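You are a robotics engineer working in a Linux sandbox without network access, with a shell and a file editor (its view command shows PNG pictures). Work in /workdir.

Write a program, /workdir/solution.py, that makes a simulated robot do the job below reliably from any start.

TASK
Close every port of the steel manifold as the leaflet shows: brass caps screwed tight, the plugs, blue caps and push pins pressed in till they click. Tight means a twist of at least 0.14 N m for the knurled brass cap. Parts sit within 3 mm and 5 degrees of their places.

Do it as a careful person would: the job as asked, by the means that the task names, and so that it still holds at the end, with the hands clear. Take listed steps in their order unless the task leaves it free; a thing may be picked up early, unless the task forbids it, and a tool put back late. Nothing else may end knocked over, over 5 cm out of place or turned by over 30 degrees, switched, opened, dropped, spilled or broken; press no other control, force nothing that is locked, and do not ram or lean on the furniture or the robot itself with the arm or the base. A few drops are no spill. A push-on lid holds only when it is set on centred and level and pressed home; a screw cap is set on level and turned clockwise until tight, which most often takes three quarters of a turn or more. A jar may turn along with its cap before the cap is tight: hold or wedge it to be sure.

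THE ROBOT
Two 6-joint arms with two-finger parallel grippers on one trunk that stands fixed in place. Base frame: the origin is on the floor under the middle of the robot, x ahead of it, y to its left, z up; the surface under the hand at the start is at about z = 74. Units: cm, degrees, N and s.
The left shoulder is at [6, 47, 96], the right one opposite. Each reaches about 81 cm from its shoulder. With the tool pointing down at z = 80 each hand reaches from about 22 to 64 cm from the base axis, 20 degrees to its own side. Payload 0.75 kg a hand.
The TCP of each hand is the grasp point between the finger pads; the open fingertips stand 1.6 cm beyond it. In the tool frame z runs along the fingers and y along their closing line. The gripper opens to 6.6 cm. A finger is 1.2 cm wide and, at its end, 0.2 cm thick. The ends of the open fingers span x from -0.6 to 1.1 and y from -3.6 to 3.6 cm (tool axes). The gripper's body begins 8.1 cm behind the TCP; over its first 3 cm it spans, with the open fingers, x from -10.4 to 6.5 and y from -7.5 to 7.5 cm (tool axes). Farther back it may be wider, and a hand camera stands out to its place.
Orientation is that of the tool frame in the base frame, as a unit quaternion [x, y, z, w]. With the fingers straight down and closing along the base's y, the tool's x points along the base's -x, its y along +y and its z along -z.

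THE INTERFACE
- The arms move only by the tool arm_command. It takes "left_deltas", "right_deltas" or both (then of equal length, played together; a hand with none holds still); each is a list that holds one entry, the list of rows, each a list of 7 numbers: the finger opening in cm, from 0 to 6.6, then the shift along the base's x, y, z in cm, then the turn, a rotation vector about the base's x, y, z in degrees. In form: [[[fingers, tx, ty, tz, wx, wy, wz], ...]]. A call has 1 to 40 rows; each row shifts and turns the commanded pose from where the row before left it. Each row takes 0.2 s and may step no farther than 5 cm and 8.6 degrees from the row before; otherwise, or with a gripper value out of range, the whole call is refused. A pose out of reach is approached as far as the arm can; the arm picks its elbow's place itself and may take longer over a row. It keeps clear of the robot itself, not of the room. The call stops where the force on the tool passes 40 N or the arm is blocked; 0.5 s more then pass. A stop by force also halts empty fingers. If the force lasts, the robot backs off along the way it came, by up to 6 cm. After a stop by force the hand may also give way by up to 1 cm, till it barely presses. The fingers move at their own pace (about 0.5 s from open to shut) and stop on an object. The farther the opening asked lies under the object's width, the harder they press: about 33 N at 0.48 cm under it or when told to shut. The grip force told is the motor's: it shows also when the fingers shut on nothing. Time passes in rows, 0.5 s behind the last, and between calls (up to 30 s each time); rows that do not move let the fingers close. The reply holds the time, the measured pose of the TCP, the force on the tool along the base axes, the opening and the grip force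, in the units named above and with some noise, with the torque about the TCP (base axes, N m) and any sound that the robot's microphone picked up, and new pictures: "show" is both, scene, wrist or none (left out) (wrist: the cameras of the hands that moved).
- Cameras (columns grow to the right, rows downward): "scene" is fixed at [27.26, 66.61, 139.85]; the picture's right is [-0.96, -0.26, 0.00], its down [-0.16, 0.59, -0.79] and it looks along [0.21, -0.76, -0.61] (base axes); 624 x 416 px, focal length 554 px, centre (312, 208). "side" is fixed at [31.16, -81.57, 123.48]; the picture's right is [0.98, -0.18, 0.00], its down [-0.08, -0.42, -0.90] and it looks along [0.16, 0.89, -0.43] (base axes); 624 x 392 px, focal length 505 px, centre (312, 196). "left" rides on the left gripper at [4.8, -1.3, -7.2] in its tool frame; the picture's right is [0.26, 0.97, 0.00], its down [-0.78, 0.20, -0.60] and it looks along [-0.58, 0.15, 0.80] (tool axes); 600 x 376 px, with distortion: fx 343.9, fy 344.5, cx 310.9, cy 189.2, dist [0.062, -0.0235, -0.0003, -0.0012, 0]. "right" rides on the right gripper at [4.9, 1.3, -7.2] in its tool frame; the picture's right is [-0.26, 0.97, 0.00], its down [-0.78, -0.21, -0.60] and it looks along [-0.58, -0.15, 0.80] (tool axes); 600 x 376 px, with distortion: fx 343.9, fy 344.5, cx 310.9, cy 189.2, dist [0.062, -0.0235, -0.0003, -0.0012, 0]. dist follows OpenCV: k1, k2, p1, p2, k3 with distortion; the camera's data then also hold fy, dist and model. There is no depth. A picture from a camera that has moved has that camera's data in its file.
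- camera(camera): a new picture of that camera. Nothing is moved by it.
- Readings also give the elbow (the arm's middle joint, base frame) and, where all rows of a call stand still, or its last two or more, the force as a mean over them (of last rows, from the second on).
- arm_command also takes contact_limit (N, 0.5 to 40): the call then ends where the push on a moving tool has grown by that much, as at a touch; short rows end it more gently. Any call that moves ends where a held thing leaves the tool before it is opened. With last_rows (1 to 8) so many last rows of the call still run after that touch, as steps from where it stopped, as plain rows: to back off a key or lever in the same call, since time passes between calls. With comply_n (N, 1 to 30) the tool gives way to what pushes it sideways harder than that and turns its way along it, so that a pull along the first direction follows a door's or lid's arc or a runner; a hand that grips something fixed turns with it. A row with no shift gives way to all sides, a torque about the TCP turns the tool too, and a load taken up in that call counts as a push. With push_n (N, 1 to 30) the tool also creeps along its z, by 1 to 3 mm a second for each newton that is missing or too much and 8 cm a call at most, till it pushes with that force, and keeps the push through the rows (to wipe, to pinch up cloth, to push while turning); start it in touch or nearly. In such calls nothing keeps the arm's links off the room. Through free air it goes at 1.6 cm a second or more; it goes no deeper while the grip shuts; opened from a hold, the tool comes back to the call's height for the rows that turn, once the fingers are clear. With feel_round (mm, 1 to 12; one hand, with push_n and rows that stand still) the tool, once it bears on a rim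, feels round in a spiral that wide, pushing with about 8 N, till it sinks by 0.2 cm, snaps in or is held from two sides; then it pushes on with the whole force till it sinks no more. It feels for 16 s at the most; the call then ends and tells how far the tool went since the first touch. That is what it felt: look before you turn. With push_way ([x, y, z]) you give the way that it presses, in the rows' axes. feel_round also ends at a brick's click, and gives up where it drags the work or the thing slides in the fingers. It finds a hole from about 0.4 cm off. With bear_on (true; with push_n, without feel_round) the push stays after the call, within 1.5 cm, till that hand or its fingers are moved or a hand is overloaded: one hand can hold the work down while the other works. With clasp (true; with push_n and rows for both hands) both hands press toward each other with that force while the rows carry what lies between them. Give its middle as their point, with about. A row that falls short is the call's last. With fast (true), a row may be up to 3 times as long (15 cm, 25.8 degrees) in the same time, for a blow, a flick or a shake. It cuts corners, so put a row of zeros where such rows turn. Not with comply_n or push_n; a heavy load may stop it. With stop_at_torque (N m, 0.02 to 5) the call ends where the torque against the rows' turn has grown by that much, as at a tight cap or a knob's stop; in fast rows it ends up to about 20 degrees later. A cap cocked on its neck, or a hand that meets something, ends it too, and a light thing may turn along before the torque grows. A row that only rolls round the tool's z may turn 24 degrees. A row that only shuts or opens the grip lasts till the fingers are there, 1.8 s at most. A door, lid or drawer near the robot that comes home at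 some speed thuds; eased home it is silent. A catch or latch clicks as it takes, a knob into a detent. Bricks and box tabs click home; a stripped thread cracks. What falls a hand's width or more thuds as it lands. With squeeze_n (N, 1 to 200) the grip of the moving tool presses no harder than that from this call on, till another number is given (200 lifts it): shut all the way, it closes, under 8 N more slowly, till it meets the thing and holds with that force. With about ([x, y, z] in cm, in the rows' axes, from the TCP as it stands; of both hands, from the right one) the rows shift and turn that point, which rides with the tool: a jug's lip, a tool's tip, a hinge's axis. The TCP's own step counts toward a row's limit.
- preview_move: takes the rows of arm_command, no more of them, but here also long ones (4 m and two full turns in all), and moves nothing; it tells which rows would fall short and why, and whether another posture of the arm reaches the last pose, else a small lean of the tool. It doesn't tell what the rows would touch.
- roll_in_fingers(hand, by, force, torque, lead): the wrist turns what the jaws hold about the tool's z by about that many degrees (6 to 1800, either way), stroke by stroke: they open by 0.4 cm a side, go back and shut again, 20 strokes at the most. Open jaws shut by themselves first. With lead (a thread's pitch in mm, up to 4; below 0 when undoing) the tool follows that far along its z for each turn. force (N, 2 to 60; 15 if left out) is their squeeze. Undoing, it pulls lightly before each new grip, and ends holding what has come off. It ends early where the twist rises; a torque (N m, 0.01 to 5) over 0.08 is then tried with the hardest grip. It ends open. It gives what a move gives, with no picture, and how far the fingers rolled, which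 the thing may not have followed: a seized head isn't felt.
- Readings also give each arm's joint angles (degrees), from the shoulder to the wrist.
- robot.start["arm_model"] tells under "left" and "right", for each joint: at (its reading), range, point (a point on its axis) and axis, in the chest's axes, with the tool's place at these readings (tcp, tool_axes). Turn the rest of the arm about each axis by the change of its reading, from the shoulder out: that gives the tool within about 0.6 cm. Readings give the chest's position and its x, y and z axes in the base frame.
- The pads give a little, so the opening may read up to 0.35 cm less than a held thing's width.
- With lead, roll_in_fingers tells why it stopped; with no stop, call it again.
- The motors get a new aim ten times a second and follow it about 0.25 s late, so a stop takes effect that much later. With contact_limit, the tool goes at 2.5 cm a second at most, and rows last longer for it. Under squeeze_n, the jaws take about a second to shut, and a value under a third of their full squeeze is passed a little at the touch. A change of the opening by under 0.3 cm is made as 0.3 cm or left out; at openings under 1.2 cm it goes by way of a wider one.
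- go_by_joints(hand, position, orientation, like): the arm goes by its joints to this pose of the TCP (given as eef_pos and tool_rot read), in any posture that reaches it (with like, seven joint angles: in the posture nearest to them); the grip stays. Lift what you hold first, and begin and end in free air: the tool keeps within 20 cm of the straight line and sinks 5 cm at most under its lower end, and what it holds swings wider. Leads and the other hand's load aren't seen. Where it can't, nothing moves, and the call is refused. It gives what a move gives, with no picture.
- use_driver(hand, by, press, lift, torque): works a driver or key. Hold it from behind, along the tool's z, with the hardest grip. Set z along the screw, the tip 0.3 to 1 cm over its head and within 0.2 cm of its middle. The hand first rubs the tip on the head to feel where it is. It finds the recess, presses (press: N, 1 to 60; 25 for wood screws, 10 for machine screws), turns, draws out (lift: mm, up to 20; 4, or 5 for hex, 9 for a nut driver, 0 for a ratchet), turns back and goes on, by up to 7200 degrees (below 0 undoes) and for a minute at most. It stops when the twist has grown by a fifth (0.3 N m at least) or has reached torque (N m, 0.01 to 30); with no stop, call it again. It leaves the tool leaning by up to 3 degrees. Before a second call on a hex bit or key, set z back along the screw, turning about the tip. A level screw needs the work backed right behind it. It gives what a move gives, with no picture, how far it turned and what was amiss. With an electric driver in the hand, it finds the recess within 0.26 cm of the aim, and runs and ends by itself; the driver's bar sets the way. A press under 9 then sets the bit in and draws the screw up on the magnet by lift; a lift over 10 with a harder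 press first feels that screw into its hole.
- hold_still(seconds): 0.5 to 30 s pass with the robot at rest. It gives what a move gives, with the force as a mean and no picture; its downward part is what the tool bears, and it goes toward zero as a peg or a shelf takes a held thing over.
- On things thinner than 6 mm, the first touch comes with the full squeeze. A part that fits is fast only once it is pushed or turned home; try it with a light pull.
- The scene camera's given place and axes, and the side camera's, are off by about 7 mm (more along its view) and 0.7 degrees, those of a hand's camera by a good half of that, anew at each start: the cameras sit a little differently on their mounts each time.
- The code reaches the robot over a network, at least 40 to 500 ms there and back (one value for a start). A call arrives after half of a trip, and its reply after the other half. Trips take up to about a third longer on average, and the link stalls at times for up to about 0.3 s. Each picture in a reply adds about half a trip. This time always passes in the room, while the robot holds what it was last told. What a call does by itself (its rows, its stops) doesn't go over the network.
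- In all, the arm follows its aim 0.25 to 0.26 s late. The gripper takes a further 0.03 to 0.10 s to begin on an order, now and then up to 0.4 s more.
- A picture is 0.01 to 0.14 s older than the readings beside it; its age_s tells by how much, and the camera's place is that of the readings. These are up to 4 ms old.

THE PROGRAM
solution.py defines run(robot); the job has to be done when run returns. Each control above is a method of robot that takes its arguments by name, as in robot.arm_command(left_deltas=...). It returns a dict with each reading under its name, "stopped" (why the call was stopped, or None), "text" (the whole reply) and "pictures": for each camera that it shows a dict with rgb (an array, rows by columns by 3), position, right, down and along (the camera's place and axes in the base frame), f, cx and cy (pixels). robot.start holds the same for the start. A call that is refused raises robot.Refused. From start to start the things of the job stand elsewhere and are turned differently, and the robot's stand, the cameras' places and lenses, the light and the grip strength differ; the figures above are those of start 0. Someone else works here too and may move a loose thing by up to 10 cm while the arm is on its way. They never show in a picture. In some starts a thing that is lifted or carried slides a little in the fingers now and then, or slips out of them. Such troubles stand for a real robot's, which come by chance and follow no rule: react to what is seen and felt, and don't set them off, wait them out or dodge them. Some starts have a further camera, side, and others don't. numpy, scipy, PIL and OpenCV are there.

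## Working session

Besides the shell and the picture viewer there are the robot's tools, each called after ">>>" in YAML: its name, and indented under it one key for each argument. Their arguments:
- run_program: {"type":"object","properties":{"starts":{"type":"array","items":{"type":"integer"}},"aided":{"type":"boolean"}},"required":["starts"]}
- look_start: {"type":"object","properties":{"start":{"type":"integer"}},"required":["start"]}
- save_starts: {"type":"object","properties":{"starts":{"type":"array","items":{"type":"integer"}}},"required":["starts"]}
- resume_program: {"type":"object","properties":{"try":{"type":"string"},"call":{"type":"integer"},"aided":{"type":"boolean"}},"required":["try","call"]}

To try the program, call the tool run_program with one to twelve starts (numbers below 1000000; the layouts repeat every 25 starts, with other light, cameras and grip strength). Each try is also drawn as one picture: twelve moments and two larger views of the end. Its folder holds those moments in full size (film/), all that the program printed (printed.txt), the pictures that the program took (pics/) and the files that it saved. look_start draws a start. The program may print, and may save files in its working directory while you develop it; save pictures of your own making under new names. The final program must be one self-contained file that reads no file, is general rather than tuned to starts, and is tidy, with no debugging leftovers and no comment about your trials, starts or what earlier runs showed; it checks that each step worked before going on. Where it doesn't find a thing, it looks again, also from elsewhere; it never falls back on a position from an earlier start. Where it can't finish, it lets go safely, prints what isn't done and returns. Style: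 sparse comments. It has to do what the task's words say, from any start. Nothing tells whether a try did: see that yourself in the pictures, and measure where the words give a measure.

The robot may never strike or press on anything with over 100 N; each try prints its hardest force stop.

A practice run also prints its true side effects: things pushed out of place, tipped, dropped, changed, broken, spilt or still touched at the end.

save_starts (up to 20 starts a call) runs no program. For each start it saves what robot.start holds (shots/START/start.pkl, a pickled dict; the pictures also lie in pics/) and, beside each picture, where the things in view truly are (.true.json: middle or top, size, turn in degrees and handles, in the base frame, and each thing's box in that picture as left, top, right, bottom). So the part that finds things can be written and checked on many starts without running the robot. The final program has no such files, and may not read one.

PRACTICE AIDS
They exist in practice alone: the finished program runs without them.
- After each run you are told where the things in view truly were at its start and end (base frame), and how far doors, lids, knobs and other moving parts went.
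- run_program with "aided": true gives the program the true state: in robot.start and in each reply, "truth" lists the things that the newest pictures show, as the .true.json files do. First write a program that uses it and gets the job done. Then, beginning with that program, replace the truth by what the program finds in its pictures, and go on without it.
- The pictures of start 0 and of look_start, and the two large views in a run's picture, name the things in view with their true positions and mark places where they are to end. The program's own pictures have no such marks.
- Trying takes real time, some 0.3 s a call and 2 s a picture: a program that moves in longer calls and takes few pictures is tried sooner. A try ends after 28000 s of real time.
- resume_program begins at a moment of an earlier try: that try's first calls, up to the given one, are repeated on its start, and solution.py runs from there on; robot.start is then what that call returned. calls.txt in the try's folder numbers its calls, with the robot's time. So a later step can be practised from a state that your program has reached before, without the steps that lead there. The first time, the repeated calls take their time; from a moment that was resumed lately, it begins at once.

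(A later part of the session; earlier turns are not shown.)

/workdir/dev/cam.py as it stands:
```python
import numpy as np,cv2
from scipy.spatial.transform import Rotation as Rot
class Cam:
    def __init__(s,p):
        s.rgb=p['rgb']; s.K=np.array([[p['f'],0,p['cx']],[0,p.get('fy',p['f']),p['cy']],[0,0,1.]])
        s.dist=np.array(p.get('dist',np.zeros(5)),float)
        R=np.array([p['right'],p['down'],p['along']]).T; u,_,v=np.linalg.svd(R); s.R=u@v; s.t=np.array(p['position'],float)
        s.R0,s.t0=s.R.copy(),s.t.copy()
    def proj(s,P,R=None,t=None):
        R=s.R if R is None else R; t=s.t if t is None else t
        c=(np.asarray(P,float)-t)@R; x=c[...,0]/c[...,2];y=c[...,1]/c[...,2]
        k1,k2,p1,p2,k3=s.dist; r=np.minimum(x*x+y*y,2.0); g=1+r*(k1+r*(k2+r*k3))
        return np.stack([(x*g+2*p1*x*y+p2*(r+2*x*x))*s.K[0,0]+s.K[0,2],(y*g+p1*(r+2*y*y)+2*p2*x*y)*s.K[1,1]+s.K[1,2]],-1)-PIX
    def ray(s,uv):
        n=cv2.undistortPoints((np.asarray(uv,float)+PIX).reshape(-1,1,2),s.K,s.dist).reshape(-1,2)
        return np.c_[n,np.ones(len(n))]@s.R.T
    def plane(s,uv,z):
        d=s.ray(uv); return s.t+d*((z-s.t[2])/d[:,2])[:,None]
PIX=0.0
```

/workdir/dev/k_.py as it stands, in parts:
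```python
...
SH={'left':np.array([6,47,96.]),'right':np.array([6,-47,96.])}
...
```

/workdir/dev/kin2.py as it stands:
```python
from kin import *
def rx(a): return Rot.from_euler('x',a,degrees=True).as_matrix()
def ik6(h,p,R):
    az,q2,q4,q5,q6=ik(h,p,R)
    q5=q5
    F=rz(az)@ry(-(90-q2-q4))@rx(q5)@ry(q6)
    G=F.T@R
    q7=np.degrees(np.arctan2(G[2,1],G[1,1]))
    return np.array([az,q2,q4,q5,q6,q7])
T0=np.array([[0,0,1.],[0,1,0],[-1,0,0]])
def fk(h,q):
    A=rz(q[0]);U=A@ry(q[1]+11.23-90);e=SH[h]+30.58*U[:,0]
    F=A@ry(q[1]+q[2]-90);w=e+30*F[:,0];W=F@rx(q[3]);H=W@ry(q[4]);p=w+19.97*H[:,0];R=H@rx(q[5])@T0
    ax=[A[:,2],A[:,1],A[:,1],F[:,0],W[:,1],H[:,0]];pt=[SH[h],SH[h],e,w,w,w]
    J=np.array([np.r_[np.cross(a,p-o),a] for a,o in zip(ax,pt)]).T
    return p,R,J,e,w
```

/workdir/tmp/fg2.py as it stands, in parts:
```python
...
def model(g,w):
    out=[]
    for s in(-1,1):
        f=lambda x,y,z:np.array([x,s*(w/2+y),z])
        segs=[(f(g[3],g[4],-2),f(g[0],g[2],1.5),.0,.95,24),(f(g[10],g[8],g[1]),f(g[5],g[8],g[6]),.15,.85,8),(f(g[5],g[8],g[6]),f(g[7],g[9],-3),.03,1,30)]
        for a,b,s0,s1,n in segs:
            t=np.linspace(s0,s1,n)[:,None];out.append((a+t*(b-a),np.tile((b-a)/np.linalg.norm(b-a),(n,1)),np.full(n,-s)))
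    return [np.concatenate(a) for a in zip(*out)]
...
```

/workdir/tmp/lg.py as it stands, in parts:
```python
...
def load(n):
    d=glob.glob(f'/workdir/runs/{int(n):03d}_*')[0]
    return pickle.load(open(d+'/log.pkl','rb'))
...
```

```bash
cd /workdir; cat > tmp/k2.py <<'E'
import sys;sys.path[:0]=['/workdir/dev','/workdir/tmp']
from cam import *;from lg import *
from kin2 import *
from scipy.optimize import least_squares
np.set_printoptions(precision=2,suppress=True,linewidth=200,sign=' ')
st,L=load(4);G,C=pickle.load(open('tmp/ba.pkl','rb'));O=np.array([55.7,1,78.5])
def nominal(h):
    s=1 if h=='right' else -1
    z=np.array([-.5765,-s*.1525,.8027]);x=np.array([-s*.2560,.9667,0]);z/=np.linalg.norm(z);x-=x@z*z;x/=np.linalg.norm(x)
    return np.array([x,np.cross(z,x),z]).T,np.array([4.82,s*1.28,-7.25])
rv=lambda v:cv2.Rodrigues(np.radians(v))[0]
use=[2,3,10,11,12,13,14,15,16,17,18,20,22,24,25,36,38,39,46,47,48,49,50,51,52,53,56,58,60,61,72]
FM={'left':[-.14,.08,-.209,.372,.422,-.03],'right':[.118,.016,-.975,.137,-.239,.023]}
for h in SH:
  idx=[i for i in use if (i<37)==(h=='left')]
  for name,sig in(('joint',[2]*6+[0]*3+[0]*6+[0]*6),('joint+flex',[2]*6+[1]*3+[0]*6+[0]*6),('joint+base',[2]*6+[0]*3+[1]*6+[0]*6),('joint+tool',[2]*6+[0]*3+[0]*6+[1]*6),('joint+flex+base',[2]*6+[1]*3+[1]*6+[0]*6),('all',[2]*6+[1]*15)):
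    sig=np.array(sig,float)
    def f(y):
        x=y*sig;o=[]
        for i in idx:
            r=L[i-1][3];c=C[i];q=ik6(h,np.array(r[h+'_eef_pos']),Rot.from_quat(r[h+'_tool_rot']).as_matrix())
            p,R,J,e,w=fk(h,q);rr=lambda a:np.hypot(*(a-SH[h])[:2])
            p,R=fk(h,q+x[:6]+np.array([0,x[6]*rr(w)/60,x[7]*(rr(w)-rr(e))/30,0,x[8]*(rr(p)-rr(w))/20,0]))[:2]
            B=rv(x[12:15]);p=SH[h]+B@(p-SH[h])+x[9:12];R=B@R
            p=p+R@x[15:18];R=R@rv(x[18:21])
            Rc,tc=nominal(h);t=p+R@(tc+FM[h][:3])-O;R=R@Rc@rv(np.array(FM[h][3:]));tip=np.array([0,-1.5,9.5])
            o.append(np.r_[(t+R@tip-c.t-c.R@tip)/.02,Rot.from_matrix(R@c.R.T).as_rotvec(degrees=True)/.1])
        return np.r_[y,np.ravel(o)]
    s=least_squares(f,np.zeros(21));e=s.fun[21:].reshape(-1,6)*[.02,.02,.02,.1,.1,.1]
    print(h,name,'rms',np.round(np.sqrt((e**2).mean(0)),3).tolist(),(s.x*sig)[sig>0])
E
python3 tmp/k2.py
```

```text
left joint rms [0.05, 0.037, 0.051, 0.213, 0.074, 0.103] [ 0.9  -0.75  0.96 -2.49 -0.43 -1.62]
left joint+flex rms [0.048, 0.042, 0.041, 0.211, 0.076, 0.106] [ 0.9  -1.37  1.59 -2.48 -0.44 -1.63  0.68 -0.64 -0.01]
left joint+base rms [0.018, 0.022, 0.025, 0.046, 0.103, 0.073] [ 0.68 -0.01 -0.07 -2.22 -0.16 -1.68 -0.17  0.23  0.09 -0.34  0.2   0.17]
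left joint+tool rms [0.024, 0.016, 0.026, 0.045, 0.128, 0.09] [ 0.76 -0.38  0.32 -2.29 -0.09 -1.48  0.11  0.11 -0.08  0.27 -0.18 -0.37]
left joint+flex+base rms [0.018, 0.014, 0.016, 0.058, 0.101, 0.07] [ 0.65 -0.53  0.65 -2.21 -0.08 -1.73  0.17 -0.76  0.08 -0.15  0.25 -0.04 -0.18  0.37  0.16]
left all rms [0.014, 0.013, 0.012, 0.05, 0.09, 0.073] [ 0.63 -0.51  0.27 -2.29 -0.07 -1.37  0.03 -0.16  0.04 -0.02  0.18 -0.02 -0.13  0.39  0.16  0.05  0.02 -0.06 -0.05 -0.16 -0.34]
right joint rms [0.059, 0.043, 0.044, 0.118, 0.272, 0.098] [-0.28 -0.59  1.    1.01 -0.56 -0.2 ]
right joint+flex rms [0.059, 0.038, 0.028, 0.098, 0.255, 0.101] [-0.28 -1.58  1.03  1.01 -0.68 -0.19  1.03  0.05  0.16]
right joint+base rms [0.017, 0.017, 0.021, 0.058, 0.095, 0.076] [-0.25  0.05 -0.6   1.09 -0.1  -0.22 -0.33 -0.25  0.06 -0.32  0.12 -0.06]
right joint+tool rms [0.029, 0.026, 0.031, 0.07, 0.096, 0.097] [-0.3  -0.21  0.33  1.18 -0.18 -0.24  0.11 -0.03 -0.07  0.21 -0.35 -0.06]
right joint+flex+base rms [0.018, 0.015, 0.017, 0.054, 0.091, 0.08] [-0.25 -0.52 -0.01  1.08 -0.05 -0.21  0.3  -0.56  0.04 -0.32 -0.24 -0.03 -0.42  0.24 -0.06]
right all rms [0.013, 0.01, 0.013, 0.045, 0.088, 0.08] [-0.22 -0.13 -0.61  1.17 -0.2  -0.18 -0.    0.27  0.11 -0.19 -0.21  0.15 -0.38  0.18 -0.06  0.08  0.    0.01  0.08 -0.14 -0.04]
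```

```bash
cd /workdir/dev; cat > p1.py <<'E'
"""Closes every port of the steel manifold, in the order of its leaflet.

Units are cm, degrees and N. The hand cameras are tied to the fingers by the fingers' outline
and to the room by the manifold's edges; a Kalman filter learns from these how far each arm
truly is from its readings.
"""
import cv2
import numpy as np
from scipy.spatial.transform import Rotation

UP = np.array([0.0, 0.0, 1.0])
HANDS = ("left", "right")


class Trouble(Exception):
    """A step did not work."""


# ---------------------------------------------------------------- geometry

def vec(*values):
    return np.array(values, float)


def norm(v):
    return float(np.linalg.norm(v))


def unit(v):
    return v / np.maximum(np.linalg.norm(v, axis=-1, keepdims=True), 1e-9)


def wrap(angle, period=360.0):
    return (angle + period / 2) % period - period / 2


def turn(v):
    return cv2.Rodrigues(np.radians(np.asarray(v, float)))[0]


def turn_of(R):
    return Rotation.from_matrix(R).as_rotvec(degrees=True)


def rx(a):
    return turn((a, 0, 0))


def ry(a):
    return turn((0, a, 0))


def rz(a):
    return turn((0, 0, a))


def heading(v):
    return float(np.degrees(np.arctan2(v[1], v[0])))


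def lean(way, tilt, roll=0.0):
    """Fingers down, leaning by tilt toward the heading way, closing line rolled off the level."""
    return rz(way) @ rx(roll) @ ry(-tilt) @ np.diag([-1.0, 1.0, -1.0])


def slope(f, x, step=1e-3):
    base = f(x)
    return base, np.stack([(f(x + step * e) - base) / step for e in np.eye(len(x))], -1)


def segment(a, b, count, ends=(0.0, 1.0)):
    a, b = np.asarray(a, float), np.asarray(b, float)
    s = ends[0] + (ends[1] - ends[0]) * (np.arange(count) + 0.5) / count
    return a + s[:, None] * (b - a), np.tile(unit(b - a), (count, 1))


def circle(centre, radius, count):
    a = np.arange(count) * 2 * np.pi / count
    return (np.asarray(centre, float) + radius * np.c_[np.cos(a), np.sin(a), 0 * a],
            np.c_[-np.sin(a), np.cos(a), 0 * a])


def edge_set(pieces):
    """Joins (points, tangents, sign) pieces; the sign tells which side is brighter, 0 either."""
    return (np.concatenate([p[0] for p in pieces]), np.concatenate([p[1] for p in pieces]),
            np.concatenate([np.full(len(p[0]), p[2]) for p in pieces]))


def corners(xs, ys, zs):
    return np.array([(x, y, z) for x in xs for y in ys for z in zs], float)


def drum(centre, radius, height):
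    ring = circle(centre, radius, 12)[0]
    return np.r_[ring, ring + height * UP]


# ---------------------------------------------------------------- the things

# The manifold's frame: origin in the middle of its top, x toward the leaflet.
HALF_DEPTH, HALF_LENGTH, THICKNESS = 6.25, 12.0, 4.5
PLATE = vec(3.0, 0.0, 0.39)


def manifold_edges():
    pieces = []

    def outline(points, sign):
        for a, b in zip(points, points[1:] + points[:1]):
            pieces.append((*segment(a, b, int(norm(np.subtract(a, b)) / 0.4)), sign))

    def level(x, depth, length, z):
        return [(x - depth, -length, z), (x + depth, -length, z), (x + depth, length, z), (x - depth, length, z)]

    outline(level(0, 6.254, 12.0, 0), 1)
    outline(level(PLATE[0], 1.993, 3.09, PLATE[2]), 0)
    outline([(-6.27, 7.515, -3.11), (-6.27, -7.515, -3.11), (-6.27, -7.515, -1.495), (-6.27, 7.515, -1.495)], 1)
    for y in (-3.6, 0.0, 3.6):
        pieces.append((*circle((-3.2, y, 0), 0.816, 20), 0))
    for side in (-1, 1):
        pieces.append((*circle((3.005, side * 9.805, 0), 1.26, 28), 0))
        pieces.append((*circle((2.98, side * 2.2, PLATE[2]), 0.398, 12), -1))
    return edge_set(pieces)


MANIFOLD_EDGES = manifold_edges()


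# ---------------------------------------------------------------- the gripper

def finger_edges(width):
    pieces = []
    for side in (-1, 1):
        def at(x, out, z):
            return x, side * (width / 2 + out), z
        pieces += [(*segment(at(1.511, 1.817, -2), at(0.797, 0.338, 1.5), 24, (0, 0.95)), -side),
                   (*segment(at(0.75, -0.005, 1.754), at(-0.218, -0.005, 1.74), 8, (0.12, 0.85)), -side),
                   (*segment(at(-0.218, -0.005, 1.74), at(-1.93, 0.47, -3), 30, (0.03, 1)), -side)]
    return edge_set(pieces)


def finger_hulls(width):
    hulls = []
    for side in (-1, 1):
        def block(xs, outs, z):
            return corners(xs, [side * (width / 2 + out) for out in outs], [z])
        root = block((-2.0, 1.8), (0.35, 2.35), -3.2)
        hulls += [np.r_[block((-0.22, 0.75), (0, 0.24), 1.75), root],
                  np.r_[root, block((-2.5, 2.9), (0.2, 3.0), -3.7), block((-2.5, 3.0), (0.2, 3.4), -6.0)]]
    return hulls


def camera_mount(hand):
    side = 1 if hand == "right" else -1
    along = unit(vec(-0.5765, -side * 0.1525, 0.8027))
    right = vec(-side * 0.256, 0.9667, 0)
    right = unit(right - right @ along * along)
    return vec(4.82, side * 1.28, -7.25), np.array([right, np.cross(along, right), along]).T


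class Chain:
    """An arm's kinematics. Joints: swivel, shoulder, elbow, forearm roll, wrist pitch, tool roll."""

    CRANK = 11.23
    FLANGE = np.array([[0.0, 0, 1], [0, 1, 0], [-1, 0, 0]])

    def __init__(self, model, chest):
        points = np.array(model["point"], float)
        self.shoulder = points[1] + np.round(chest, 1)
        self.upper, self.fore = norm(points[3] - points[1]), norm(points[5] - points[3])
        self.hand = norm(model["tcp"] - points[5])

    def frames(self, q):
        swivel = rz(q[0])
        elbow = self.shoulder + self.upper * (swivel @ ry(q[1] + self.CRANK - 90))[:, 0]
        fore = swivel @ ry(q[1] + q[2] - 90)
        wrist = elbow + self.fore * fore[:, 0]
        hand = fore @ rx(q[3]) @ ry(q[4])
        axes = np.array([UP, swivel[:, 1], swivel[:, 1], fore[:, 0], hand[:, 1], hand[:, 0]])
        pivots = np.array([self.shoulder, self.shoulder, elbow, wrist, wrist, wrist])
        return wrist + self.hand * hand[:, 0], hand @ rx(q[5]) @ self.FLANGE, axes, pivots

    def pose(self, q):
        return self.frames(q)[:2]

    def levers(self, q):
        """Each joint's torque (N m) for a newton along each axis at the TCP."""
        p, _, axes, pivots = self.frames(q)
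        return np.cross(axes, p - pivots) / 100

    def wrist_distance(self, p, R):
        return norm(p - self.hand * R[:, 2] - self.shoulder)

    def joints(self, p, R):
        w = p - self.hand * R[:, 2] - self.shoulder
        a, b = self.upper, self.fore
        d = min(norm(w), a + b - 1e-6)
        rise = np.degrees(np.arctan2(w[2], norm(w[:2])) + np.arccos((a * a + d * d - b * b) / (2 * a * d)))
        bend = np.degrees(np.arccos((d * d - a * a - b * b) / (2 * a * b)))
        fore = rz(heading(w)) @ ry(bend - rise)
        z = fore.T @ R[:, 2]
        twist, pitch = np.degrees(np.arctan2(z[1], -z[2])), np.degrees(np.arccos(np.clip(z[0], -1, 1)))
        y = (fore @ rx(twist) @ ry(pitch)).T @ R[:, 1]
        return vec(heading(w), 90 - rise - self.CRANK, bend + self.CRANK, twist, pitch,
                   np.degrees(np.arctan2(y[2], y[1])))

    def way_to(self, p):
        return heading(np.asarray(p)[:2] - self.shoulder[:2])


E
cat > p2.py <<'E'
# ---------------------------------------------------------------- pictures

def sample(image, uv):
    uv = np.asarray(uv, np.float32)
    flat = uv.reshape(-1, uv.shape[-2], 2)
    out = cv2.remap(image, flat[..., 0], flat[..., 1], cv2.INTER_LINEAR, borderMode=cv2.BORDER_REPLICATE)
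    return out.reshape(uv.shape[:-1] + image.shape[2:])


class View:
    """A picture with its lens and its camera's pose (t, R) in the room."""

    def __init__(self, picture):
        self.rgb = np.asarray(picture["rgb"], np.float32)
        self.grey = cv2.cvtColor(self.rgb, cv2.COLOR_RGB2GRAY)
        self.size = vec(*self.grey.shape[::-1])
        self.focal = vec(picture["f"], picture.get("fy", picture["f"]))
        self.centre = vec(picture["cx"], picture["cy"])
        self.dist = np.array(picture.get("dist", np.zeros(5)), float)
        self.t = np.array(picture["position"], float)
        self.R = np.array([picture["right"], picture["down"], picture["along"]], float).T
        self.hidden = np.zeros(self.grey.shape, np.uint8)

    def pixels(self, c):
        depth = np.maximum(c[..., 2], 0.05)
        x, y = c[..., 0] / depth, c[..., 1] / depth
        k1, k2, p1, p2, k3 = self.dist
        r = np.minimum(x * x + y * y, 2.0)
        gain = 1 + r * (k1 + r * (k2 + r * k3))
        xx, yy, xy = np.minimum(x * x, 2), np.minimum(y * y, 2), np.clip(x * y, -1, 1)
        return np.stack([x * gain + 2 * p1 * xy + p2 * (r + 2 * xx),
                         y * gain + p1 * (r + 2 * yy) + 2 * p2 * xy], -1) * self.focal + self.centre

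    def local(self, points):
        return (np.asarray(points, float) - self.t) @ self.R

    def project(self, points):
        return self.pixels(self.local(points))

    def on_level(self, uv, z):
        ideal = (np.asarray(uv, float).reshape(-1, 1, 2) - self.centre) / self.focal
        ideal = cv2.undistortPoints(ideal, np.eye(3), self.dist).reshape(-1, 2)
        rays = np.c_[ideal, np.ones(len(ideal))] @ self.R.T
        return self.t + rays * ((z - self.t[2]) / np.minimum(rays[:, 2], -1e-3))[:, None]

    def shows(self, uv, border=3):
        inside = np.all((uv >= border) & (uv <= self.size - 1 - border), -1)
        at = np.clip(np.rint(uv), 0, self.size - 1).astype(int)
        return inside & (self.hidden[at[..., 1], at[..., 0]] == 0)

    def silhouette(self, hulls, grow=0):
        """The mask of convex bodies given by their corners in the camera's frame."""
        mask = np.zeros(self.grey.shape, np.uint8)
        for hull in hulls:
            if hull[:, 2].max() > 0.5:
                uv = np.clip(self.pixels(hull), -8000, 8000) * 8
                cv2.fillConvexPoly(mask, cv2.convexHull(np.rint(uv).astype(np.int32)), 1, cv2.LINE_8, 3)
        return cv2.dilate(mask, np.ones((2 * grow + 1,) * 2, np.uint8)) if grow else mask


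def normals(view, points, tangents):
    uv = view.pixels(points)
    along = unit(view.pixels(points + 0.01 * tangents) - uv)
    return uv, along, np.c_[along[:, 1], -along[:, 0]]


def find_edges(view, image, points, tangents, sign, reach, least):
    """Looks across each model edge for the nearest strong step in the image."""
    uv, along, across = normals(view, points, tangents)
    s = np.arange(-reach - 1, reach + 1.01, 0.5)
    line = uv[:, None] + s[None, :, None] * across[:, None]
    profile = sum(sample(image, line + k * along[:, None]) for k in (-1, 0, 1)) / 3
    step = profile[:, 2:] - profile[:, :-2]
    step = np.where(sign[:, None] == 0, np.abs(step), step * sign[:, None])
    s, rows = s[1:-1], np.arange(len(uv))
    k = np.argmax((step * np.exp(-0.5 * (s / reach) ** 2))[:, 1:-1], 1) + 1
    a, b, c = step[rows, k - 1], step[rows, k], step[rows, k + 1]
    shift = s[k] + 0.5 * np.clip(0.5 * (a - c) / np.minimum(a - 2 * b + c, -1e-6), -1, 1)
    visible = view.shows(uv) & (points[:, 2] > 1.5)
    return visible, visible & (b > least) & (b >= a) & (b >= c), uv + across * shift[:, None], across


class Fit:
    """Fits an outline to a picture.

    outline(x) gives the edges in the thing's frame, place(x) that frame's (t, R) in the camera's.
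    x has a prior of zero with the given covariance.
    """

    NOISE = 0.7

    def __init__(self, view, image, outline, place, covariance, reaches, start=None, least=5.0):
        prior = np.linalg.inv(covariance)
        x = np.zeros(len(prior)) if start is None else np.array(start, float)
        self.covariance, self.hits, self.share = covariance, 0, 0.0
        for reach in reaches:
            points, tangents, sign = outline(x)
            if not len(points):
                break
            t, R = place(x)
            visible, found, uv, across = find_edges(view, image, t + points @ R.T, tangents @ R.T, sign, reach, least)

            def misses(y):
                t, R = place(y)
                return np.sum((view.pixels(t + points[found] @ R.T) - uv[found]) * across[found], 1)

            scale = max(0.6, reach / 4)
            miss, J = slope(misses, x)
            move = np.zeros(len(x))
            for k in range(8):
                weight = 1 / (1 + ((miss + J @ move) / (scale * (3 if k < 2 else 1))) ** 2) / self.NOISE ** 2
                information = prior + J.T @ (J * weight[:, None])
                move = -np.linalg.solve(information, prior @ x + J.T @ (weight * miss))
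            x = x + move
            self.covariance = np.linalg.inv(information)
            self.hits = int(np.sum(np.abs(misses(x)) < 1.0))
            self.share = self.hits / max(int(visible.sum()), 1)
        self.x = x


def greenness(rgb):
    return 3 * (rgb[..., 1] - (rgb[..., 0] + rgb[..., 2]) / 2) / (rgb.sum(-1) + 30)


def steel_map(view):
    """+1 for bare bright grey, -1 for the green mat, else 0."""
    rgb = cv2.GaussianBlur(view.rgb, (0, 0), 1.0)
    green, bright = greenness(rgb), rgb.max(-1)
    greenish = (green > 0.1) & (rgb[..., 1] >= bright)
    if greenish.mean() < 0.01:
        return np.zeros_like(green)
    mat = greenish & (green > 0.45 * np.median(green[greenish]))
    steel = ~mat & (bright > 0.8 * np.median(bright[mat])) & (rgb.min(-1) > 0.72 * bright)
    return steel.astype(np.float32) - mat


def search_manifold(views, centre, span, yaws, scales=(1.0,), cell=0.25):
    """The best (score, middle, yaw, scale) for a grey slab on the mat, seen from above."""
    axis = np.arange(-span - 16, span + 16, cell)
    grid = centre + np.stack(np.meshgrid(axis, axis, [0.0], indexing="ij"), -1)[:, :, 0]
    plan = np.zeros(grid.shape[:2], np.float32)
    for view in views:
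        uv = view.project(grid)
        plan += sample(steel_map(view), uv) * (view.shows(uv, 0) & (view.local(grid)[..., 2] > 1)) / len(views)
    near = np.arange(-16, 16.01, cell)
    patch = np.stack(np.meshgrid(near, near, [0.0], indexing="ij"), -1)[:, :, 0]
    best = (-np.inf,)
    for yaw in yaws:
        for scale in scales:
            local = np.abs(patch @ rz(yaw)) / scale
            out = np.maximum(local[..., 0] - HALF_DEPTH, local[..., 1] - HALF_LENGTH)
            inner, rim, ring = out < 0, (out < 0) & (out > -1.2), (out >= 0) & (out < 1.2)
            mould = 0.2 * inner / inner.sum() + 0.35 * rim / rim.sum() - 0.45 * ring / ring.sum()
            score = cv2.matchTemplate(plan, mould.astype(np.float32), cv2.TM_CCORR)
            i, j = np.unravel_index(np.argmax(score), score.shape)
            if score[i, j] > best[0]:
                best = (float(score[i, j]), grid[i + len(near) // 2, j + len(near) // 2], float(yaw), scale)
    return best


# ---------------------------------------------------------------- calibration

class Calibration:
    """Kalman filter over the manifold's pose and each arm's errors."""

    # Per arm: joint offsets, sag, base shift and turn, tool shift and turn, what is left over.
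    SPREAD = np.r_[[1.0, 1.0, 1.0, 2.5, 2.0, 2.5], [0.4] * 3, [0.25] * 3, [0.3] * 3, [0.12] * 3, [0.3] * 3,
                   [0.03] * 3, [0.08] * 3]
    LEFT_OVER = slice(21, 27)

    def __init__(self):
        size = len(self.SPREAD)
        self.part = {hand: slice(4 + k * size, 4 + (k + 1) * size) for k, hand in enumerate(HANDS)}
        self.x = np.zeros(4 + 2 * size)
        self.P = np.diag(np.r_[3.0, 3.0, 0.3, 5.0, self.SPREAD, self.SPREAD] ** 2)

    def manifold(self, x=None):
        x = self.x if x is None else x
        return x[:3], rz(x[3])

    def tool(self, arm, q, x=None):
        """Where the tool truly is at the joint readings q."""
        e = (self.x if x is None else x)[self.part[arm.hand]]
        load = arm.chain.levers(q)[:, 2]
        p, R = arm.chain.pose(q + e[:6] + vec(0, e[6] / 0.6, e[7] / 0.35, 0, e[8] / 0.2, 0) * load)
        base = turn(e[12:15])
        p, R = arm.chain.shoulder + base @ (p - arm.chain.shoulder) + e[9:12], base @ R
        return p + R @ e[15:18] + e[21:24], turn(e[24:27]) @ R @ turn(e[18:21])

    def seen_from(self, arm, x):
        """The manifold's pose in the hand camera's frame."""
        (p, R), (t, M) = self.tool(arm, arm.q, x), self.manifold(x)
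        camera = R @ arm.mount[1]
        return camera.T @ (t - p - R @ arm.mount[0]), camera.T @ M

    def forget(self, hand, distance):
        keep = np.exp(-distance / 12.0)
        rows = np.arange(len(self.x))[self.part[hand]][self.LEFT_OVER]
        self.x[rows] *= keep
        self.P[rows] *= keep
        self.P[:, rows] *= keep
        self.P[rows, rows] += (1 - keep ** 2) * self.SPREAD[self.LEFT_OVER] ** 2

    def loosen_manifold(self, shift):
        self.P[[0, 1, 3], [0, 1, 3]] += vec(shift, shift, 4 * shift) ** 2

    def observe(self, arm, view, reaches, guess=None, least_hits=30):
        """Fits the manifold in a hand camera's picture and learns from it."""
        t0, R0 = self.seen_from(arm, self.x)

        def place(z):
            return t0 + R0 @ z[:3], R0 @ turn(z[3:])

        def expected(x):
            t, R = self.seen_from(arm, x)
            return np.r_[R0.T @ (t - t0), turn_of(R0.T @ R)]

        H = slope(expected, self.x)[1]
        S = H @ self.P @ H.T
        fit = Fit(view, view.grey, lambda z: MANIFOLD_EDGES, place, S, reaches, guess)
        if fit.hits < least_hits or fit.share < 0.5:
            return False
        gain = self.P @ H.T @ np.linalg.inv(S)
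        for _ in range(3):
            self.x = self.x + gain @ (fit.x - expected(self.x))
        self.P = self.P - gain @ (S - fit.covariance) @ gain.T
        self.P = (self.P + self.P.T) / 2
        return True


# ---------------------------------------------------------------- an arm

class Arm:
    """One arm, moved by its true pose, with its joints' friction allowed for."""

    SLACK = vec(0.24, 0.78, 0.40, 0.10, 0.18, 0.30)
    STIFFNESS = vec(1.8, 2.95, 3.9, 0.6, 0.8, 0.35)

    def __init__(self, robot, hand, calibration):
        self.robot, self.hand, self.calibration = robot, hand, calibration
        self.chain = Chain(robot.start["arm_model"][hand], robot.start["chest position"])
        self.mount = camera_mount(hand)
        self.opening = 6.6
        self.sounds = []
        self.q = None
        self.read(robot.start)
        self.aim = self.q - self.sag(self.q)

    def read(self, reply):
        name = self.hand + "_"
        R = Rotation.from_quat(reply[name + "tool_rot"]).as_matrix()
        p = np.array(reply[name + "eef_pos"], float)
        if self.q is not None:
            before = self.chain.pose(self.q)
            self.calibration.forget(self.hand, norm(p - before[0]) + 0.2 * norm(turn_of(R @ before[1].T)) + 0.1)
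        self.q = self.chain.joints(p, R)
        self.width = reply[name + "grip_width"]
        self.force = np.array(reply.get(name + "mean force", reply[name + "wrist_force"]), float)
        self.torque = np.array(reply[name + "torque"], float)
        self.stopped = reply.get("stopped")
        self.sounds += [line for line in reply["text"].lower().splitlines() if "sound" in line or "heard" in line]
        self.reply = reply

    def sag(self, q):
        return -vec(0, 1.85, 1.9, 0, 1.3, 0) * self.chain.levers(q)[:, 2]

    def pose(self):
        return self.calibration.tool(self, self.q)

    def joints_for(self, p, R):
        read_p, read_R = np.array(p, float), R
        for _ in range(4):
            q = self.chain.joints(read_p, read_R)
            (own_p, own_R), (true_p, true_R) = self.chain.pose(q), self.calibration.tool(self, q)
            read_p, read_R = own_p + p - true_p, R @ true_R.T @ own_R
        return self.chain.joints(read_p, read_R)

    def send(self, aims, still=1, **options):
        """Runs the joint aims as rows."""
        rows, (p, R) = [], self.chain.pose(self.aim)
        for aim in aims:
            next_p, next_R = self.chain.pose(aim)
            shift, twist = next_p - p, turn_of(next_R @ R.T)
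            count = int(max(norm(shift) / 4.8, norm(twist) / 8.3)) + 1
            rows += [[self.opening, *(shift / count), *(twist / count)]] * count
            p, R, self.aim = next_p, next_R, np.array(aim)
        rows += [[self.opening] + [0.0] * 6] * still
        rows = [[float(value) for value in row] for row in rows]
        while rows:
            now, rows = rows[:40], rows[40:]
            self.read(self.robot.arm_command(**{self.hand + "_deltas": [now]}, **options))
            if self.stopped:
                self.aim = self.q - self.sag(self.q)
                return False
        return True

    def follow(self, poses, load=None, still=1, **options):
        """Goes through true poses; load is the force that the tool is to put on what it touches."""
        start = q = self.q
        play = np.clip(self.aim + self.sag(q) - q, -self.SLACK, self.SLACK)
        aims, run = [], np.zeros(6)
        for p, R in poses:
            next_q = self.joints_for(p, R)
            step, q = next_q - q, next_q
            play = np.clip(play + 6 * step, -self.SLACK, self.SLACK)
            run = np.where(run * step > 0, run + step, step)
            push = 0 if load is None else self.chain.levers(q) @ load / self.STIFFNESS
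            aims.append(q - self.sag(q) + play + push)
        done = self.send(aims, still, **options)
        if done and load is None:
            rest = self.q - self.sag(self.q)
            dragged = (np.abs(run) > 0.3) & (np.abs(self.q - start) > 0.3)
            self.aim = np.where(dragged, rest + self.SLACK * np.sign(run),
                                np.clip(self.aim, rest - self.SLACK, rest + self.SLACK))
        return done

    def path(self, goals, step=3.0):
        poses, (p, R) = [], self.pose()
        for next_p, next_R in goals:
            twist = turn_of(next_R @ R.T)
            count = int(max(norm(next_p - p) / step, norm(twist) / (2.3 * step))) + 1
            poses += [(p + (next_p - p) * k / count, turn(twist * k / count) @ R) for k in range(1, count + 1)]
            p, R = next_p, next_R
        return poses

    def move(self, *goals, step=3.0, **options):
        if not self.follow(self.path(goals, step), **options):
            raise Trouble(f"the {self.hand} arm was stopped: {self.stopped}")

    def settle(self, p, R, within=0.05, step=1.5, tries=6):
        for _ in range(tries):
            self.move((p, R), step=step)
            now_p, now_R = self.pose()
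            if norm((now_p - p) * vec(1, 1, 0.4)) < within and norm(turn_of(now_R @ R.T)) < 20 * within:
                break

    def grip(self, opening, **options):
        self.opening = opening
        self.send([], still=3, **options)

    def look(self):
        """A fresh picture of the hand camera, with the fingers masked."""
        self.send([], still=1, show="wrist")
        view = View(self.reply["pictures"][self.hand])
        t, R = self.mount
        view.fingers = [(hull - t) @ R for hull in finger_hulls(self.width)]
        view.hidden = view.silhouette(view.fingers, 4)
        self.locate(view)
        return view

    def locate(self, view):
        p, R = self.pose()
        view.t, view.R = p + R @ self.mount[0], R @ self.mount[1]

    def find_mount(self):
        """Finds the camera's true place on the gripper from the open fingers' outline."""
        view = self.look()
        view.hidden[:] = 0
        t0, R0 = camera_mount(self.hand)
        edges = points, tangents, sign = finger_edges(self.width)
        across = normals(view, (points - t0) @ R0, tangents @ R0)[2] * sign[:, None]
        axis = np.arange(-1.0, 1.01, 0.09)
        shifts = np.stack(np.meshgrid(axis, axis, 1.4 * axis), -1).reshape(-1, 3)
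        uv = view.pixels((points[None] - t0 - shifts[:, None]) @ R0)
        image = cv2.GaussianBlur(np.log(view.rgb[..., 1] + 20), (0, 0), 1.5)
        contrast = sample(image, uv + 3 * across) - sample(image, uv - 3 * across)
        start = np.r_[shifts[np.argmax(np.clip(contrast, -0.5, 0.5).sum(1))], 0, 0, 0]

        def place(x):
            R = R0 @ turn(x[3:])
            return -R.T @ (t0 + x[:3]), R.T

        fit = Fit(view, np.ascontiguousarray(view.rgb[..., 1]), lambda x: edges, place,
                  np.diag(vec(0.3, 0.3, 0.45, 0.3, 0.3, 0.3) ** 2), (8, 5, 3, 2, 2), start)
        if fit.share > 0.7:
            self.mount = t0 + fit.x[:3], R0 @ turn(fit.x[3:])
        return fit.share > 0.7


E
cat > hook.py <<'E'


# ---- dev only
import pickle, traceback, time
np.set_printoptions(precision=2, suppress=True, linewidth=200)
LOG = []
TAG = ['']
NOTES = []
class Spy:
    def __init__(s, robot):
        s._r = robot; s.start = robot.start; s.Refused = robot.Refused
    def __getattr__(s, name):
        def call(**kw):
            r = getattr(s._r, name)(**kw)
            k = dict(r)
            if k.get('pictures'):
                k['pictures'] = {c: dict(p, rgb=cv2.imencode('.png', p['rgb'])[1]) for c, p in k['pictures'].items()}
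            LOG.append((name, TAG[0], kw, k, None)); return r
        return call
def say(*a): print(f'[{len(LOG)}]', *a)
def run(robot):
    t0 = time.process_time()
    try: main(Spy(robot))
    except Exception: traceback.print_exc(file=__import__('sys').stdout)
    finally:
        pickle.dump((dict(robot.start), LOG, NOTES), open('log.pkl', 'wb'))
        print('cpu', round(time.process_time() - t0))
E
cat > t1.py <<'E'
import sys,pickle,time
exec(open('/workdir/dev/p1.py').read());exec(open('/workdir/dev/p2.py').read())
for k in range(40):
    s=pickle.load(open(f'/workdir/shots/{k}/start.pkl','rb'));P=s.get('pictures',s);t=time.time()
    out=[]
    for names in(('scene','side','left','right'),('scene','left','right')):
        V=[View(P[c]) for c in names]
        r=search_manifold(V,vec(52,0,78.5),25,range(-45,46,5),cell=.5);out+=[round(r[0],2),r[1][:2],r[2]]
    print(k,*out,round(time.time()-t,2))
E
python3 t1.py
```

```text
0 0.36 [55.   0.5] 0.0 0.34 [55.5  0.5] 0.0 0.23
1 0.33 [56.  0.] 5.0 0.35 [56.5  0. ] 5.0 0.21
2 0.4 [55.5  1. ] 0.0 0.39 [55.5  0.5] 5.0 0.21
3 0.41 [55.5  2. ] 0.0 0.41 [55.5  2. ] 0.0 0.2
4 0.29 [55.5  3. ] 0.0 0.24 [56.  1.] -15.0 0.2
5 0.33 [56.5 -0.5] -5.0 0.32 [57.  -0.5] -5.0 0.2
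6 0.34 [54.  0.] 0.0 0.37 [54.  0.] 0.0 0.2
7 0.24 [53.   2.5] -5.0 0.18 [53.  1.] 5.0 0.21
8 0.3 [56.   0.5] 0.0 0.24 [56.  -0.5] 0.0 0.21
9 0.37 [56.5  1. ] 0.0 0.38 [54.5  1.5] 0.0 0.21
10 0.32 [56.5 -9. ] 0.0 0.3 [56.5 -9. ] 0.0 0.21
11 0.42 [55.   1.5] 0.0 0.38 [54.5  1. ] 0.0 0.21
12 0.33 [55.  1.] 0.0 0.33 [57.5  1. ] -5.0 0.21
13 0.39 [55.5  1. ] 0.0 0.37 [55.5  1. ] 0.0 0.2
14 0.41 [55.   0.5] 0.0 0.4 [55.   0.5] 0.0 0.21
15 0.23 [55.  -0.5] 5.0 0.26 [54.  3.] -5.0 0.21
16 0.35 [56.  2.] 0.0 0.33 [56.5  2. ] 0.0 0.21
17 0.35 [56.  1.] 0.0 0.31 [56.5  1. ] 0.0 0.21
18 0.4 [55.5  1.5] 0.0 0.35 [55.  2.] 5.0 0.21
19 0.39 [55.5  1. ] 0.0 0.38 [55.   0.5] 0.0 0.21
20 0.28 [56.5  1. ] 0.0 0.28 [75.   0.5] 0.0 0.21
21 0.29 [55.5  1.5] 0.0 0.27 [58.  2.] 0.0 0.21
22 0.45 [55.  1.] 0.0 0.4 [54.5  1. ] 0.0 0.21
23 0.31 [56.5 -0.5] 0.0 0.27 [56.5  1. ] 0.0 0.21
24 0.45 [57.  0.] 0.0 0.42 [57.  0.] 0.0 0.22
25 0.36 [56.5  1. ] -5.0 0.35 [56.  1.] 0.0 0.21
26 0.3 [55.5  0. ] 5.0 0.3 [55.5  0. ] 5.0 0.21
27 0.26 [56.  1.] 0.0 0.21 [75.5 16. ] 0.0 0.21
28 0.28 [55.5  0.5] 0.0 0.31 [55.  1.] -10.0 0.21
29 0.32 [55.5  2. ] -5.0 0.27 [55.5  1.5] -5.0 0.2
30 0.36 [56.  0.] 0.0 0.35 [57.  -0.5] -5.0 0.21
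31 0.34 [55.  1.] 0.0 0.34 [54.5  1. ] 0.0 0.2
32 0.26 [55.   0.5] -5.0 0.28 [56.5  0. ] 0.0 0.21
33 0.34 [55.5  2. ] 5.0 0.34 [56.5  1.5] 0.0 0.21
34 0.33 [56.  0.] 0.0 0.34 [55.  0.] 0.0 0.21
35 0.36 [54. -8.] 0.0 0.39 [54.5 -7.5] -5.0 0.21
36 0.25 [56.   0.5] -5.0 0.21 [55.5  0.5] -5.0 0.2
37 0.29 [54.5  3.5] 0.0 0.33 [58.  1.] 0.0 0.22
38 0.33 [55.   3.5] 0.0 0.31 [55.   3.5] 5.0 0.22
39 0.29 [54.5 -1. ] 0.0 0.34 [54.5 -1. ] 0.0 0.21
```

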